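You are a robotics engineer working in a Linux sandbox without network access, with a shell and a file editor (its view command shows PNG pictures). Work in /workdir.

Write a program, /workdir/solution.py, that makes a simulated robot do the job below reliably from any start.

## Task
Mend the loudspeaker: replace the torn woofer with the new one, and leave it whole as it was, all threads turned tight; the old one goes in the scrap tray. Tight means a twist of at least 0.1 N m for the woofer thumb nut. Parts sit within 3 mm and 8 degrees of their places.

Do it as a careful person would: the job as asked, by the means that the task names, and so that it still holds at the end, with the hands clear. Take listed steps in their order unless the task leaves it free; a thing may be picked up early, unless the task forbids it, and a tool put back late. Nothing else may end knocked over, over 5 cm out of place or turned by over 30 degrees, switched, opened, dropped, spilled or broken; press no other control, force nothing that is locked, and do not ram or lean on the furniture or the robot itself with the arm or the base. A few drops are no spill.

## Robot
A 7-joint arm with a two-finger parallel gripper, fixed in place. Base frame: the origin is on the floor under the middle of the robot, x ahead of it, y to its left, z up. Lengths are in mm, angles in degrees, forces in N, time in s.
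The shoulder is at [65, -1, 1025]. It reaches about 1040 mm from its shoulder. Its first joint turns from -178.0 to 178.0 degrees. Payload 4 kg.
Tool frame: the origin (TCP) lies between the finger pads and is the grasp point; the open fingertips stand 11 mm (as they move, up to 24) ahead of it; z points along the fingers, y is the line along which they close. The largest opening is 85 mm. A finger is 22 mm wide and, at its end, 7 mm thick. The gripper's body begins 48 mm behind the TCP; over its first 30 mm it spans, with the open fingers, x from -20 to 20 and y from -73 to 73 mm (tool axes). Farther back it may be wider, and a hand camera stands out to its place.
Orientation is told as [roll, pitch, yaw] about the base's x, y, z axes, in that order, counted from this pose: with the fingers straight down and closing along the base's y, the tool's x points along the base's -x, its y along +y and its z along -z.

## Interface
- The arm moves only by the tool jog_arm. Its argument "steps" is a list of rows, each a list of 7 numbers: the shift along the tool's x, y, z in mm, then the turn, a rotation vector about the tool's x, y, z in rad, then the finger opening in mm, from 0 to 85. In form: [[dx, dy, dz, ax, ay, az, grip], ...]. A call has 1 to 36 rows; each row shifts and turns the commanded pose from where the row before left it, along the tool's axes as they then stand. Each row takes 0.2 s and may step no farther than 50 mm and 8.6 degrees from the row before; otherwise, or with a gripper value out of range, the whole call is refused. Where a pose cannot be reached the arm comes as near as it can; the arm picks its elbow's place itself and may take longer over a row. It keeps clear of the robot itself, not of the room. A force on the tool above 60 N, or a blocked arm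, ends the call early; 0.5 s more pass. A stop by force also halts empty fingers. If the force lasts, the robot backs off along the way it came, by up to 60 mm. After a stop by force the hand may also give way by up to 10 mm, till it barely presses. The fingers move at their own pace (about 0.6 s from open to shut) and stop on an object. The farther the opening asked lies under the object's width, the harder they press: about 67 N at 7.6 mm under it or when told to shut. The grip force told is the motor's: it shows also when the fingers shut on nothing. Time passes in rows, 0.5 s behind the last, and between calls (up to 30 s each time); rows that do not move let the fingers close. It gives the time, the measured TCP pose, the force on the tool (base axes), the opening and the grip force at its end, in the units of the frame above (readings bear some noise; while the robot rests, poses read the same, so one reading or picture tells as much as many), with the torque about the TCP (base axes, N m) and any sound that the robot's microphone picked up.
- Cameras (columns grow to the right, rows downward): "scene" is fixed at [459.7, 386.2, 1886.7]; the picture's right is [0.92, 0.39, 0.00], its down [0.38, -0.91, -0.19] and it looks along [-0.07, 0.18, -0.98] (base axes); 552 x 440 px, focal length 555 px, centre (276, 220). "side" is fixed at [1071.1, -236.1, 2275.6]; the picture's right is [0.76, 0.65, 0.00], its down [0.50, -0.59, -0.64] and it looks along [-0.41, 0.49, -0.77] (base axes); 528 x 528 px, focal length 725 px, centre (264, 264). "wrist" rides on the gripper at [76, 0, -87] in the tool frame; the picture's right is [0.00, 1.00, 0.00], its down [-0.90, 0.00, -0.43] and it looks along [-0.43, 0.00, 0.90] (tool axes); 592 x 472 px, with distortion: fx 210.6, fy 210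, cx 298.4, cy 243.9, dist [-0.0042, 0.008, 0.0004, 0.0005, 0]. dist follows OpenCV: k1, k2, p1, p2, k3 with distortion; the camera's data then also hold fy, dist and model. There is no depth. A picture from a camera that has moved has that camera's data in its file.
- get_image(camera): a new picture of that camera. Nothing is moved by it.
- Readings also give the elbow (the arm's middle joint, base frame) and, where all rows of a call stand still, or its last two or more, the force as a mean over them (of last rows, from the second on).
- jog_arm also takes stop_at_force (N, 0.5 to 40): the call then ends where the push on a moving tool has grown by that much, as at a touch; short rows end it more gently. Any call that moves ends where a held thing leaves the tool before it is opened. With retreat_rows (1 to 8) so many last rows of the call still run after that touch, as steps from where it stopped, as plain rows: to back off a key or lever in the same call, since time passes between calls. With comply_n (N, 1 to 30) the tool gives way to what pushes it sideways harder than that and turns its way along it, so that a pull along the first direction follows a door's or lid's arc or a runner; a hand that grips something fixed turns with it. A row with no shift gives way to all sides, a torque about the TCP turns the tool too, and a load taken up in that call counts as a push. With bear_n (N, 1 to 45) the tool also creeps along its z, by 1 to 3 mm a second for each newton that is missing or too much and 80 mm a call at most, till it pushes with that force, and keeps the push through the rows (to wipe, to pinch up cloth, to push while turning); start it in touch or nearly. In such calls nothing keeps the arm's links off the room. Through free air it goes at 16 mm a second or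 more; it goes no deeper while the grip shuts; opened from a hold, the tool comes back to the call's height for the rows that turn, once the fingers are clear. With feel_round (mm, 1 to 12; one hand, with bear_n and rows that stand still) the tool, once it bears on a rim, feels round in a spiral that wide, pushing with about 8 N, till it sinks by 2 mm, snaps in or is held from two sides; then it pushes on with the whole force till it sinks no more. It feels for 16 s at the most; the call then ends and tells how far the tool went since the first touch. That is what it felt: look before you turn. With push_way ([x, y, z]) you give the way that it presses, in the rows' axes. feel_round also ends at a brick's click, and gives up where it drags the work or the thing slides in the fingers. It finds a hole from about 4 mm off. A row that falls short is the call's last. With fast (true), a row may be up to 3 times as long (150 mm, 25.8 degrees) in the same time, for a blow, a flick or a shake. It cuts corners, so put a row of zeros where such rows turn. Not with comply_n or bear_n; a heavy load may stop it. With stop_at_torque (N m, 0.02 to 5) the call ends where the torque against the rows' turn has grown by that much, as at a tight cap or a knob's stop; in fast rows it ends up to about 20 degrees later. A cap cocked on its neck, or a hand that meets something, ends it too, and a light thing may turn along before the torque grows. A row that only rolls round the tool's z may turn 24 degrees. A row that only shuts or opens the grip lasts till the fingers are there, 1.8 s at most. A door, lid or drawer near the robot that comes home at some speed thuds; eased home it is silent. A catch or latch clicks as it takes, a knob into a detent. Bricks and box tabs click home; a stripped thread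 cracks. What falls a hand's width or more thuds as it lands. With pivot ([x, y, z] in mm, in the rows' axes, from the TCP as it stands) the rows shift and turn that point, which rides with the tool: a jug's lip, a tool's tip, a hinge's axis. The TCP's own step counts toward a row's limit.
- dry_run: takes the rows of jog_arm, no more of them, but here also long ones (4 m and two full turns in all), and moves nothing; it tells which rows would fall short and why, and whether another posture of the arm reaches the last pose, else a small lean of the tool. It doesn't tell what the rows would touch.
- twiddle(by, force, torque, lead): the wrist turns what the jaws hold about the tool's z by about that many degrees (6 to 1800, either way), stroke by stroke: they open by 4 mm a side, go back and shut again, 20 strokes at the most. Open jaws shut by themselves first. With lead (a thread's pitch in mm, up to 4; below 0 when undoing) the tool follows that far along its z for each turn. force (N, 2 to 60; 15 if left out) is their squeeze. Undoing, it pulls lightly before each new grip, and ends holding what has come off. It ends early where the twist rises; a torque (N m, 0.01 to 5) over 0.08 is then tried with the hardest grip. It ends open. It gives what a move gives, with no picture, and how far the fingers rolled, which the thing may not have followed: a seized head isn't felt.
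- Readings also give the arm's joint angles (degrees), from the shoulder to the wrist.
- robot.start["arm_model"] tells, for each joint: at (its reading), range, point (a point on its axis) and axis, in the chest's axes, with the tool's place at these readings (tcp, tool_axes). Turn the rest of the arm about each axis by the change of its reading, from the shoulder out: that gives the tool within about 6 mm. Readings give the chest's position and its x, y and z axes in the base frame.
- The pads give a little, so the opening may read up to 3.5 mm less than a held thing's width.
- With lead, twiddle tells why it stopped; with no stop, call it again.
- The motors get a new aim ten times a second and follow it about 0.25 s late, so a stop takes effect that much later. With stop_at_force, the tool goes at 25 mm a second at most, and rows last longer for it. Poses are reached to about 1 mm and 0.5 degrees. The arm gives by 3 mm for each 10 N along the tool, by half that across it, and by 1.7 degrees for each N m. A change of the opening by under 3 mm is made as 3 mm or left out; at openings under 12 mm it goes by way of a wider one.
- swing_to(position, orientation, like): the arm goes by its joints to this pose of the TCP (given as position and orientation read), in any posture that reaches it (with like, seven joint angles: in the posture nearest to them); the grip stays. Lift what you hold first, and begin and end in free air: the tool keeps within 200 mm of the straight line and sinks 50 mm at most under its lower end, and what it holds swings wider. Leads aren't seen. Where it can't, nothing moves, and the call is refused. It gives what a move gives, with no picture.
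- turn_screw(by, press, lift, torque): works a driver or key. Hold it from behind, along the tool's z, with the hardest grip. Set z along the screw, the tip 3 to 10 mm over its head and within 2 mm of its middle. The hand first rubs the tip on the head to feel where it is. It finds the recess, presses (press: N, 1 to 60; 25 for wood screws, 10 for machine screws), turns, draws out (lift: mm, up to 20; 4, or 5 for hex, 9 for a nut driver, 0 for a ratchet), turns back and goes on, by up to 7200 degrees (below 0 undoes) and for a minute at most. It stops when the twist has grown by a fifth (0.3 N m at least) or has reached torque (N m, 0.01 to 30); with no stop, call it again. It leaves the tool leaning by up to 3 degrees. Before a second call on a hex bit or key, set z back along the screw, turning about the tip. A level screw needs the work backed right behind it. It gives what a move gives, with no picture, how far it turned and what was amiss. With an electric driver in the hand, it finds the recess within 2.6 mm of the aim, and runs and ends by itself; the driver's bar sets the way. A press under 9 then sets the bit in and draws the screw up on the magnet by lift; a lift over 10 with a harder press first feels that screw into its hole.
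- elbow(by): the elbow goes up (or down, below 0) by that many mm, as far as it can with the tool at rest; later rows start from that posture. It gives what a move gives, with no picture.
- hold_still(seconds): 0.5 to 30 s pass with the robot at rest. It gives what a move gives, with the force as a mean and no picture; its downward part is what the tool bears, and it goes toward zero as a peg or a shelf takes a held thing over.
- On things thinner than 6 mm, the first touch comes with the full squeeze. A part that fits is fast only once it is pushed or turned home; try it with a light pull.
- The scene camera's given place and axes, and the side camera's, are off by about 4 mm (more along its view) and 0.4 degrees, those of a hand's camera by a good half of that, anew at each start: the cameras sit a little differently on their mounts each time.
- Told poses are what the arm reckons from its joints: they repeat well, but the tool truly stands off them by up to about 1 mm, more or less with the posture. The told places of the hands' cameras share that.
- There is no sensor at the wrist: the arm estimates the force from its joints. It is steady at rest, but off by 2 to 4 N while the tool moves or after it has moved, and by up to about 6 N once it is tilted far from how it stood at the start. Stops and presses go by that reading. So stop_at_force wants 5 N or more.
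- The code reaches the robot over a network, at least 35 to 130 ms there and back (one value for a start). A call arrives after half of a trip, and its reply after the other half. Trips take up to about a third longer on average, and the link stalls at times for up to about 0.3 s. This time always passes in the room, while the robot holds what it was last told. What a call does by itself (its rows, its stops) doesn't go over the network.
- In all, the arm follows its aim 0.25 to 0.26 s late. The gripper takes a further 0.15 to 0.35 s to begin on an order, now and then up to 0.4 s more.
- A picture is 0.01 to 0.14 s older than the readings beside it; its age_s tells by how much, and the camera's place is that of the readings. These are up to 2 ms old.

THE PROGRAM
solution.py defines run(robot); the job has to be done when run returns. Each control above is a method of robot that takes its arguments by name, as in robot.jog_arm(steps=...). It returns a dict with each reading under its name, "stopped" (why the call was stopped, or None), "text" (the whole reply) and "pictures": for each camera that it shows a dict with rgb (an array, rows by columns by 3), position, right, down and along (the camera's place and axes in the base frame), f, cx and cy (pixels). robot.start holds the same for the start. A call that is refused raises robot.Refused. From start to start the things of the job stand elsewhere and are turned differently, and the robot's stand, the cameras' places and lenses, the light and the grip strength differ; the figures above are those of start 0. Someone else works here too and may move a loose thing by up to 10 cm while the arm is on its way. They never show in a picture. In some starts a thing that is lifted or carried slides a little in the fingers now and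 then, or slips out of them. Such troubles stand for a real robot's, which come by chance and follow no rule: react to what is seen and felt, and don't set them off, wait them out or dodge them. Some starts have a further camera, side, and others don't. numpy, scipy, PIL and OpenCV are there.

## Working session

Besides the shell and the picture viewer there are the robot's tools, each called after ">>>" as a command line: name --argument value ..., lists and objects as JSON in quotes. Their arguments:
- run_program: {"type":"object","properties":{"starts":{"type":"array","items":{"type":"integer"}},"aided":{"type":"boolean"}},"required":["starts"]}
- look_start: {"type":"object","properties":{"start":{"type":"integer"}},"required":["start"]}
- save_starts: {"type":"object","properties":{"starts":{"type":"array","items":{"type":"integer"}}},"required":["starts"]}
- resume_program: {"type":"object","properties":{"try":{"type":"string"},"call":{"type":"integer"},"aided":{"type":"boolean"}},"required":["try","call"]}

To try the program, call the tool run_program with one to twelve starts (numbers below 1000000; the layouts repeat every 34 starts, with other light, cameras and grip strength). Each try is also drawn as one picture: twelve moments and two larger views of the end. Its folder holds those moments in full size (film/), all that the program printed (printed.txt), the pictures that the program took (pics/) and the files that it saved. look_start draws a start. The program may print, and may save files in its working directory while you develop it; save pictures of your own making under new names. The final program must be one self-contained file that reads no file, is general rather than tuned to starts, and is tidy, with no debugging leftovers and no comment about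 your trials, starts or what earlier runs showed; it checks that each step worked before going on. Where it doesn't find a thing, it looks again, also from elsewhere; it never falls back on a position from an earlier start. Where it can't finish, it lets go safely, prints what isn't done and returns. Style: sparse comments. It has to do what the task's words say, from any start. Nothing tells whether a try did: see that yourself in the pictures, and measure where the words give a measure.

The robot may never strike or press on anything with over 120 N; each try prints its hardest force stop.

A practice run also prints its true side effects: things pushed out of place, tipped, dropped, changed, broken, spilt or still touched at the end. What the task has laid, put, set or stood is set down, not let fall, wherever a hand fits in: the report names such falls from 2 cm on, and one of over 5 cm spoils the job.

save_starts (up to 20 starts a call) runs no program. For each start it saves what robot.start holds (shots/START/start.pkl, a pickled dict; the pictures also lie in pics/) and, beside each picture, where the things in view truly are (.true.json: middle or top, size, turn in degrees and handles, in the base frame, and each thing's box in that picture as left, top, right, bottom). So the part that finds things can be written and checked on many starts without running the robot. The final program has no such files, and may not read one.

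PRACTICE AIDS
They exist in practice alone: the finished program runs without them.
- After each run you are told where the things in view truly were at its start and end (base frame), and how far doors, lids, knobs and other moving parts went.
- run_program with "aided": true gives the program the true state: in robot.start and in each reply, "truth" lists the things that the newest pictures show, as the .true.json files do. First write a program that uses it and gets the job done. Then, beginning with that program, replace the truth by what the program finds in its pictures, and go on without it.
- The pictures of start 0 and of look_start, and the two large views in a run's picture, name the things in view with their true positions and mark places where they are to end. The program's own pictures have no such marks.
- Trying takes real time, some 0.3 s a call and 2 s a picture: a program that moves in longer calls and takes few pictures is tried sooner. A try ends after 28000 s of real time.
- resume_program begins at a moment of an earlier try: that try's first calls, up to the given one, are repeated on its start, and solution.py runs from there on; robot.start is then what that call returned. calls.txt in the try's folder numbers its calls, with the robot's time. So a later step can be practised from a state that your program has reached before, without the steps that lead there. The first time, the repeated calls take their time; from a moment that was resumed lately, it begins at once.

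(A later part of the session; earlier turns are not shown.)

```bash
cd /workdir && ls && cat dev/base.py && cat dev/vis.py && ls runs && nproc && free -g
```

```text
dev
m1.png
m2.png
pics
runs
shots
solution.py
start0
summ.py
import numpy as np, cv2, pickle, time
from scipy.spatial.transform import Rotation as Rot
np.set_printoptions(suppress=True, precision=2, linewidth=160)
LOG = open('log.txt', 'w', buffering=1)
def print(*a):
    LOG.write(' '.join(str(x) for x in a) + '\n')
R0 = np.diag([-1.0, 1.0, -1.0])
STD = ('time_s','position','orientation','force','ft_torque','finger_gap','finger_force','joint angles','elbow','chest','joints allow','mean force')
def rot_of(rpy):
    return Rot.from_euler('xyz', rpy, degrees=True).as_matrix() @ R0
def Ry(yaw, pitch=0): return Rot.from_euler('z', yaw, degrees=True).as_matrix() @ Rot.from_euler('y', pitch, degrees=True).as_matrix() @ R0

class Arm:
    def __init__(s, robot, grip=85.0):
        s.r = robot; s.take(robot.start); s.sync(); s.grip = grip; s.n = 0
    def sync(s): s.cp, s.cR = s.p.copy(), s.R.copy()
    def take(s, rep, tag=''):
        s.last = rep; s.p = np.array(rep['position'], float); s.R = rot_of(rep['orientation'])
        s.show(tag)
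        return rep
    def show(s, tag=''):
        l = s.last
        extra = [x for x in l['text'].split('\n') if not x.startswith(STD)]
        print(tag, 't', l['time_s'], 'p', l['position'], l['orientation'], 'F', l['force'], 'T', l['ft_torque'], 'gap', l['finger_gap'], l['finger_force'], 'j7', l['joint angles'][6], [e[:110] for e in extra] or '')
    def rows(s, p0, Ra, p, R, grip, step=45.0):
        d = np.asarray(p, float) - p0
        w = Rot.from_matrix(Ra.T @ R).as_rotvec()
        n = int(max(1, np.ceil(np.linalg.norm(d) / step), np.ceil(np.degrees(np.linalg.norm(w)) / 8.0)))
        out = []
        for i in range(n):
            Ri = Ra @ Rot.from_rotvec(w * i / n).as_matrix()
            out.append([*map(float, Ri.T @ d / n), *map(float, w / n), float(grip)])
        return out
    def go(s, p, R=None, grip=None, step=45.0, tag='go', **kw):
        R = s.cR if R is None else R
        if grip is not None: s.grip = grip
        rows = s.rows(s.cp, s.cR, p, R, s.grip, step)
        s.cp, s.cR = np.array(p, float), R
        for i in range(0, len(rows), 36):
            s.take(s.r.jog_arm(steps=rows[i:i + 36], **kw), tag)
            if s.last['stopped'] or 'bear_n' in kw or 'out of reach' in s.last['text']:
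                s.sync(); break
        return s.last
    def settle(s, tol=0.4, n=4):
        for i in range(n):
            e = s.cp - s.p
            if np.linalg.norm(e[:2]) < tol and abs(e[2]) < 2 * tol: break
            s.take(s.r.jog_arm(steps=s.rows(s.p, s.R, s.cp, s.cR, s.grip)), ' settle')
    def fingers(s, g):
        s.grip = g
        return s.take(s.r.jog_arm(steps=[[0, 0, 0, 0, 0, 0, float(g)]]), 'fingers')
    def call(s, name, **kw):
        s.take(getattr(s.r, name)(**kw), name); s.sync(); return s.last
    def pic(s, name, cam='wrist'):
        rep = s.r.get_image(camera=cam)
        p = dict(rep['pictures'][cam]); p['tcp'] = s.p.copy(); p['R'] = s.R.copy(); p['truth'] = rep.get('truth')
        pickle.dump(p, open(name + '.pkl', 'wb'))
        cv2.imwrite(name + '.png', p['rgb'][..., ::-1])
        s.truth = p['truth']
        return p
    def tr(s, key):
        print('   truth', [(t['centre'], t['yaw'], t['tilt']) for t in (s.truth or []) if key in t['name'] and 'centre' in t])
import numpy as np, cv2, pickle, json
np.set_printoptions(suppress=True, precision=2, linewidth=160)
def project(c, P):
    d = np.asarray(P, float) - c['position']
    z = d @ c['along']; x = d @ c['right'] / z; y = d @ c['down'] / z
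    if 'dist' in c:
        k1, k2, p1, p2, k3 = c['dist']; r = x*x + y*y
        g = 1 + r*(k1 + r*(k2 + r*k3))
        x, y = x*g + 2*p1*x*y + p2*(r + 2*x*x), y*g + p1*(r + 2*y*y) + 2*p2*x*y
    return np.stack([c['f']*x + c['cx'], c.get('fy', c['f'])*y + c['cy']], -1)
def ortho(c, ctr, z, half, res, yaw=0):
    g = np.arange(-half, half + 1e-6, res); X, Y = np.meshgrid(g, -g)
    a = np.radians(yaw)
    P = np.stack([ctr[0] + X*np.cos(a) - Y*np.sin(a), ctr[1] + X*np.sin(a) + Y*np.cos(a), np.full_like(X, z)], -1)
    uv = project(c, P).astype(np.float32)
    return cv2.remap(c['rgb'], uv[..., 0], uv[..., 1], cv2.INTER_CUBIC)
def grid(im, half, res, step=10):
    im = im.copy(); n = im.shape[0]
    o = im.copy()
    for v in np.arange(-(half//step)*step, half+1, step):
        i = int(round((v + half)/res))
        cv2.line(o, (i, 0), (i, n), (0, 255, 255), 1); cv2.line(o, (0, i), (n, i), (0, 255, 255), 1)
        cv2.putText(im, str(int(v)), (i+1, 10), 0, .35, (255, 255, 0)); cv2.putText(im, str(int(-v)), (0, i-1), 0, .35, (255, 255, 0))
    return cv2.addWeighted(im, .8, o, .2, 0)
def load(f): return pickle.load(open(f, 'rb'))
def loadpng(f):
    c = json.load(open(f[:-4] + '.json'))
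    for k in ('position', 'right', 'down', 'along', 'dist'):
        if k in c: c[k] = np.array(c[k], float)
    c['rgb'] = cv2.imread(f)[..., ::-1].copy(); return c
def save(f, im): cv2.imwrite(f, im[..., ::-1])
003_start0
004_start0
005_start0
006_start0
007_start10
007_start12
007_start19
007_start2
007_start27
007_start31
008_start1
008_start11
008_start13
008_start3
008_start5
008_start7
008_start8
008_start9
2
               total        used        free      shared  buff/cache   available
Mem:               3           0           3           0           0           3
Swap:              0           0           0
```

```bash
cd /workdir && cat solution.py && ls dev && ls runs/008_start1 | head -80 && cat shots/0/pics/*scene*.true.json | head -150
```

```text
import numpy as np, cv2, pickle, time
from scipy.spatial.transform import Rotation as Rot
np.set_printoptions(suppress=True, precision=2, linewidth=160)
LOG = open('log.txt', 'w', buffering=1)
def print(*a):
    LOG.write(' '.join(str(x) for x in a) + '\n')
R0 = np.diag([-1.0, 1.0, -1.0])
STD = ('time_s','position','orientation','force','ft_torque','finger_gap','finger_force','joint angles','elbow','chest','joints allow','mean force')
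def rot_of(rpy):
    return Rot.from_euler('xyz', rpy, degrees=True).as_matrix() @ R0
def Ry(yaw, pitch=0): return Rot.from_euler('z', yaw, degrees=True).as_matrix() @ Rot.from_euler('y', pitch, degrees=True).as_matrix() @ R0

class Arm:
    def __init__(s, robot, grip=85.0):
        s.r = robot; s.take(robot.start); s.sync(); s.grip = grip; s.n = 0
    def sync(s): s.cp, s.cR = s.p.copy(), s.R.copy()
    def take(s, rep, tag=''):
        s.last = rep; s.p = np.array(rep['position'], float); s.R = rot_of(rep['orientation'])
        s.show(tag)
        return rep
    def show(s, tag=''):
        l = s.last
        extra = [x for x in l['text'].split('\n') if not x.startswith(STD)]
        print(tag, 't', l['time_s'], 'p', l['position'], l['orientation'], 'F', l['force'], 'T', l['ft_torque'], 'gap', l['finger_gap'], l['finger_force'], 'j7', l['joint angles'][6], [e[:110] for e in extra] or '')
    def rows(s, p0, Ra, p, R, grip, step=45.0):
        d = np.asarray(p, float) - p0
        w = Rot.from_matrix(Ra.T @ R).as_rotvec()
        n = int(max(1, np.ceil(np.linalg.norm(d) / step), np.ceil(np.degrees(np.linalg.norm(w)) / 8.0)))
        out = []
        for i in range(n):
            Ri = Ra @ Rot.from_rotvec(w * i / n).as_matrix()
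            out.append([*map(float, Ri.T @ d / n), *map(float, w / n), float(grip)])
        return out
    def go(s, p, R=None, grip=None, step=45.0, tag='go', **kw):
        R = s.cR if R is None else R
        if grip is not None: s.grip = grip
        rows = s.rows(s.cp, s.cR, p, R, s.grip, step)
        s.cp, s.cR = np.array(p, float), R
        for i in range(0, len(rows), 36):
            s.take(s.r.jog_arm(steps=rows[i:i + 36], **kw), tag)
            if s.last['stopped'] or 'bear_n' in kw or 'out of reach' in s.last['text']:
                s.sync(); break
        return s.last
    def settle(s, tol=0.4, n=4):
        for i in range(n):
            e = s.cp - s.p
            if np.linalg.norm(e[:2]) < tol and abs(e[2]) < 2 * tol: break
            s.take(s.r.jog_arm(steps=s.rows(s.p, s.R, s.cp, s.cR, s.grip)), ' settle')
    def fingers(s, g):
        s.grip = g
        return s.take(s.r.jog_arm(steps=[[0, 0, 0, 0, 0, 0, float(g)]]), 'fingers')
    def call(s, name, **kw):
        s.take(getattr(s.r, name)(**kw), name); s.sync(); return s.last
    def pic(s, name, cam='wrist'):
        rep = s.r.get_image(camera=cam)
        p = dict(rep['pictures'][cam]); p['tcp'] = s.p.copy(); p['R'] = s.R.copy(); p['truth'] = rep.get('truth')
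        pickle.dump(p, open(name + '.pkl', 'wb'))
        cv2.imwrite(name + '.png', p['rgb'][..., ::-1])
        s.truth = p['truth']
        return p
    def tr(s, key):
        print('   truth', [(t['centre'], t['yaw'], t['tilt']) for t in (s.truth or []) if key in t['name'] and 'centre' in t])

def run(robot):
    a = Arm(robot, 85)
    rng = np.random.default_rng(int(abs(a.p[0]) * 10 + robot.start['pictures']['scene']['position'][0] % 100))
    T = {t['name']: t for t in robot.start['truth']}
    c = np.array(T['speaker guard']['centre'][:2] + [0.0]); Y = T['speaker guard']['yaw']
    M = Rot.from_euler('z', Y, degrees=True).as_matrix()
    def at(x, y, z, yaw=-90, name=None, **kw):
        rep = a.go(c + M @ [x, y, z], Ry(Y + yaw), **kw)
        if name: a.pic(name)
    def jog(rows, tag, **kw):
        a.take(robot.jog_arm(steps=rows, **kw), tag)
    az = np.degrees(np.arctan2(c[1], c[0] - 60))
    p = [60 + 430 * np.cos(np.radians(az)), 430 * np.sin(np.radians(az)), 1120]
    a.call('swing_to', position=p, orientation=[0, 0, (Y - 90 + 180) % 360 - 180], like=[az, 15, 0, 75, 0, 90, (180 - az + Y - 90 + 180) % 360 - 180])
    a.pic('p0')
    at(0, -30, 985, name='g0')
    at(0, 0, 930, grip=24); at(0, 0, 904); a.fingers(0); a.pic('h0'); at(0, 0, 914, step=2); at(0, 0, 950, name='h1'); a.tr('guard')
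    at(-450, -55, 950, name='h3'); a.tr('guard')
    at(-450, -55, 812, name='h4'); a.tr('guard')
    at(-450, -55, 785, stop_at_force=6)
    a.fingers(24)
    at(-450, -55, 870, name='q0'); a.tr('guard')
    at(-450, -55, 950, grip=85)
    at(0, -20, 950, name='s0')
    nx, ny = 52, -52
    at(nx, ny, 930, grip=27)
    y0 = -90 - a.last['joint angles'][6] - 150
    at(nx, ny, 930, (y0 - 90) / 2); at(nx, ny, 930, y0); at(nx, ny, 894, y0)
    N = 12; D = np.radians(25)
    def roll(s, g, dz=0): return [[0, 0, dz / N, 0, 0, s * D, g]] * N
    for i in range(14):
        jog([[0, 0, 0, 0, 0, 0, 15]] + roll(-1, 15), 'turn', fast=True)
        print('    ', a.last['joint angles'])
        if i >= 7:
            z = a.p[2]
            jog([[0, 0, -3, 0, 0, 0, 15]], 'pull')
            if a.p[2] > z + 2: break
            jog([[0, 0, 3, 0, 0, 0, 15]], 'unpull')
        jog([[0, 0, 0, 0, 0, 0, 25]] + roll(1, 25), 'back', fast=True)
        if i % 3 == 0: a.pic('f%d' % i); a.tr('nut')
    a.sync(); a.grip = 15
    a.pic('n0'); a.tr('nut')
    a.go(a.p + [0, 0, 10]); a.pic('n1'); a.tr('nut')
    zc = a.cp[2]
    at(nx, ny, zc, y0 + 225); at(125, -62, zc, -90, name='n2'); a.tr('nut')
    at(125, -62, 880, stop_at_force=5); a.fingers(27); at(125, -62, 925, name='n3'); a.tr('nut')
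    at(125, -62, 891); a.fingers(15); at(125, -62, 910, name='n4'); a.tr('nut')
    for k in range(5):
        r = [2.5, 2.0, 1.5, 1.0, 0][k]; t = rng.uniform(0, 6.28)
        at(nx + r * np.cos(t), ny + r * np.sin(t), 910); a.pic('n5%d' % k); a.tr('nut')
        at(nx + r * np.cos(t), ny + r * np.sin(t), 894, stop_at_force=6); a.pic('n6%d' % k); a.tr('nut')
        print('OFFSET', r, (M.T @ (a.p - c)) - [nx, ny, 0])
        if k < 4: a.go(a.p + [0, 0, 910 - a.p[2]])
    a.fingers(25); a.pic('n7'); a.tr('nut')
    y1 = y0 + 300
    at(nx, ny, 900, (y1 - 90) / 2); at(nx, ny, 900, y1)
    for i in range(12):
        jog([[0, 0, 0, 0, 0, 0, 15], [0, 0, 1.0, 0, 0, 0, 15]] + roll(1, 15), 'turn', fast=True, stop_at_torque=0.2)
        st = a.last['stopped']
        jog([[0, 0, 0, 0, 0, 0, 25]], 'open')
        a.pic('t%d' % i); a.tr('nut')
        if st: break
        jog([[0, 0, -1.0, 0, 0, 0, 25]] + roll(-1, 25), 'back', fast=True)
    a.sync(); a.grip = 25
    cur = -90 + (np.degrees(np.arctan2(-a.R[1, 0], -a.R[0, 0])) - Y + 90 + 180) % 360 - 180
    at(nx, ny, 894)
    for tq in (0.12, 0.2, 0.3, 0.45, 0.7, 1.2):
        a.call('twiddle', by=360, lead=0.8, torque=tq); a.pic('u'); a.tr('nut')
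    a.grip = 27; a.go(a.p + [0, 0, 50])
    at(0, -20, 950); at(-450, -55, 950); at(-450, -55, 850, grip=24, name='q1'); a.tr('guard')
    g = [t for t in a.truth if t['name'] == 'speaker guard'][0]
    x, y = (M.T @ (np.array(g['centre']) - c))[:2]
    at(x, y, 830); at(x, y, 800); a.fingers(0); at(x, y, 950, name='h5'); a.tr('guard')
    for k in range(4):
        r = [3, 2.0, 1.0, 0][k]; t = rng.uniform(0, 6.28)
        at(r * np.cos(t), r * np.sin(t), 950 if k == 0 else 922); at(r * np.cos(t), r * np.sin(t), 922); a.pic('h6%d' % k); a.tr('guard')
        at(r * np.cos(t), r * np.sin(t), 900, stop_at_force=6); a.pic('h7%d' % k); a.tr('guard')
        print('OFFSET', r, (M.T @ (a.p - c)))
        if k < 3: a.go(a.p + [0, 0, 922 - a.p[2]])
    for i in range(8):
        jog([[0, 0, 2, 0, 0, 0, 0]], 'push')
        if a.last['force'][2] > 42: break
    a.sync(); a.pic('h8'); a.tr('guard')
    a.fingers(24); a.go(a.p + [0, 0, 60]); a.pic('end'); a.tr('guard')
base.py
mont.py
vis.py
calls.txt
end.pkl
end.png
f0.pkl
f0.png
f3.pkl
f3.png
f6.pkl
f6.png
film
film.png
g0.pkl
g0.png
h0.pkl
h0.png
h1.pkl
h1.png
h3.pkl
h3.png
h4.pkl
h4.png
h5.pkl
h5.png
h60.pkl
h60.png
h61.pkl
h61.png
h62.pkl
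h62.png
h63.pkl
h63.png
h70.pkl
h70.png
h71.pkl
h71.png
h72.pkl
h72.png
h73.pkl
h73.png
h8.pkl
h8.png
log.txt
n0.pkl
n0.png
n1.pkl
n1.png
n2.pkl
n2.png
n3.pkl
n3.png
n4.pkl
n4.png
n50.pkl
n50.png
n51.pkl
n51.png
n52.pkl
n52.png
n53.pkl
n53.png
n54.pkl
n54.png
n60.pkl
n60.png
n61.pkl
n61.png
n62.pkl
n62.png
n63.pkl
n63.png
n64.pkl
n64.png
n7.pkl
n7.png
p0.pkl
p0.png
pics
printed.txt
q0.pkl
q0.png
{"time_s": 0.0, "things": [{"name": "new woofer", "centre": [-6.0, 606.0, 790.0], "size": [126.0, 126.0, 62.0], "yaw": 73.0, "tilt": 0, "foot_top_z": [759.0, 821.0], "box": [65, 95, 152, 178]}, {"name": "woofer thumb nut", "centre": [173.0, 533.0, 872.0], "size": [18.0, 17.0, 20.0], "yaw": 0.0, "tilt": 0, "foot_top_z": [862.0, 882.0], "box": [162, 188, 171, 198]}, {"name": "woofer thumb nut", "centre": [173.0, 637.0, 872.0], "size": [18.0, 17.0, 20.0], "yaw": 0.0, "tilt": 0, "foot_top_z": [862.0, 882.0], "box": [185, 139, 194, 149]}, {"name": "woofer thumb nut", "centre": [277.0, 533.0, 872.0], "size": [18.0, 17.0, 20.0], "yaw": 0.0, "tilt": 0, "foot_top_z": [862.0, 882.0], "box": [213, 209, 223, 219]}, {"name": "woofer thumb nut", "centre": [277.0, 637.0, 872.0], "size": [18.0, 17.0, 20.0], "yaw": 0.0, "tilt": 0, "foot_top_z": [862.0, 882.0], "box": [235, 159, 245, 170]}, {"name": "speaker guard", "centre": [225.0, 585.0, 878.0], "size": [162.0, 170.0, 38.0], "yaw": 0.0, "tilt": 0, "foot_top_z": [859.0, 897.0], "box": [144, 120, 260, 236]}, {"name": "torn woofer", "centre": [225.0, 585.0, 840.0], "size": [126.0, 126.0, 62.0], "yaw": 0.0, "tilt": 0, "foot_top_z": [809.0, 871.0], "box": [161, 144, 248, 223]}, {"name": "scrap tray", "top": [530.0, 600.0, 763.0], "size": [160.0, 160.0], "yaw": 0.0}, {"name": "loudspeaker", "centre": [265.0, 585.0, 816.0], "size": [280.0, 190.0, 115.0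], "yaw": 0.0, "tilt": 0, "foot_top_z": [759.0, 874.0], "box": [137, 119, 310, 268]}, {"name": "repair board", "centre": [240.0, 565.0, 754.0], "size": [920.0, 270.0, 9.0], "yaw": 0.0, "tilt": 0, "foot_top_z": [750.0, 759.0], "box": [0, 71, 444, 353]}]}
```

```bash
cd /workdir && python3 dev/mont.py m1.png 3 1 runs/007_start2/p0.png runs/007_start2/g0.png runs/007_start2/g2.png runs/007_start2/s0.png runs/007_start2/w0.png runs/007_start2/w4.png && cat dev/mont.py && python3 dev/mont.py m2.png 3 1 shots/0/pics/*scene.png shots/1/pics/*scene.png shots/2/pics/*scene.png shots/3/pics/*scene.png shots/5/pics/*scene.png shots/11/pics/*scene.png; ls shots/0/pics; ls runs/007_start2
```

```text
import sys
from PIL import Image
out=sys.argv[1]; cols=int(sys.argv[2]); sc=float(sys.argv[3]); fs=sys.argv[4:]
ims=[Image.open(f).convert('RGB') for f in fs]
ims=[i.resize((int(i.width*sc),int(i.height*sc)),Image.LANCZOS) for i in ims]
w=max(i.width for i in ims); h=max(i.height for i in ims)
W=Image.new('RGB',(w*cols,h*((len(ims)+cols-1)//cols)))
for k,i in enumerate(ims): W.paste(i,((k%cols)*w,(k//cols)*h))
W.save(out)
000_scene.json
000_scene.png
000_scene.true.json
000_side.json
000_side.png
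000_side.true.json
000_wrist.json
000_wrist.png
000_wrist.true.json
calls.txt
film
film.png
g0.pkl
g0.png
g1.pkl
g1.png
g2.pkl
g2.png
g3.pkl
g3.png
h0.pkl
h0.png
h1.pkl
h1.png
h2.pkl
h2.png
h3.pkl
h3.png
h4.pkl
h4.png
p0.pkl
p0.png
pics
printed.txt
q0.pkl
q0.png
s0.pkl
s0.png
s1.pkl
s1.png
s2.pkl
s2.png
solution.py
w0.pkl
w0.png
w1.pkl
w1.png
w2.pkl
w2.png
w3.pkl
w3.png
w4.pkl
w4.png
w5.pkl
w5.png
w6.pkl
w6.png
w7.pkl
w7.png
```

View /workdir/m1.png

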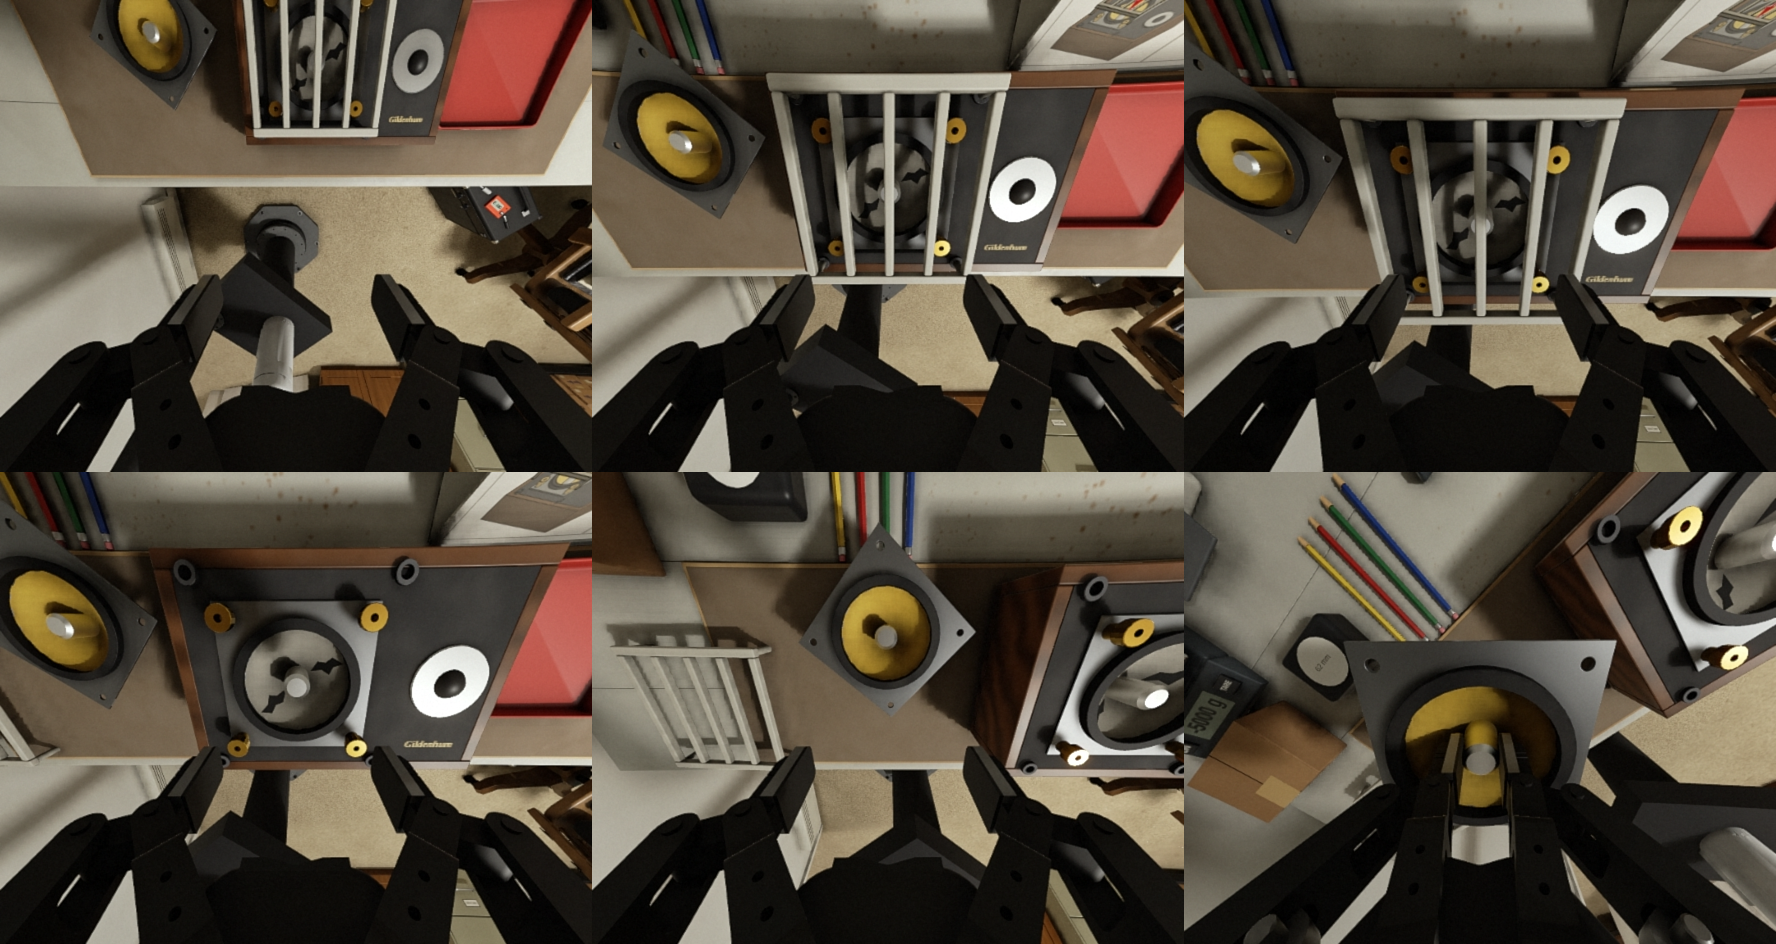

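View /workdir/m2.png

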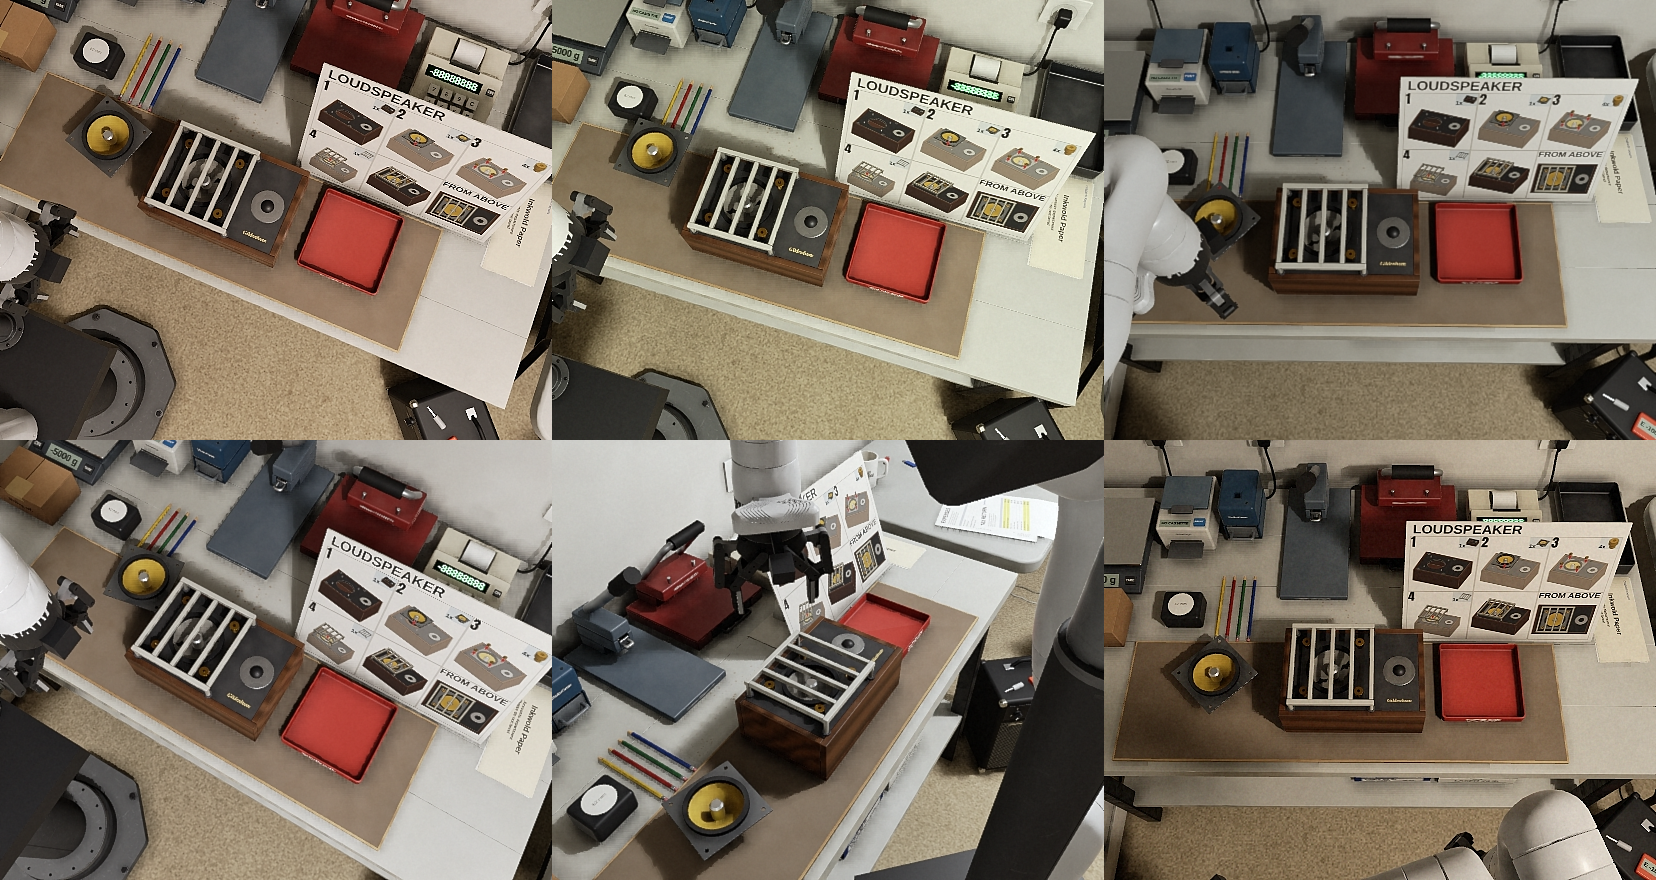

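```bash
cd /workdir && cat > /tmp/z.py <<'E'
import cv2,sys,numpy as np
def crop(f,x0,y0,x1,y1,s,g=0.6):
    im=cv2.imread(f)[y0:y1,x0:x1]
    im=(255*(im/255.)**g).astype(np.uint8)
    return cv2.resize(im,None,fx=s,fy=s,interpolation=cv2.INTER_CUBIC)
a=crop('runs/007_start2/g2.png',140,80,470,330,3)
b=crop('runs/007_start2/s0.png',140,60,470,310,3)
cv2.imwrite('m1.png',np.hstack([a,b]))
a=crop('runs/008_start1/n50.png',215,130,380,330,4)
b=crop('runs/008_start1/n3.png',215,130,380,330,4)
c=crop('runs/008_start5/end.png',215,130,380,330,4)
cv2.imwrite('m2.png',np.hstack([a,b,c]))
E
python3 /tmp/z.py
```

```text
(no output)
```

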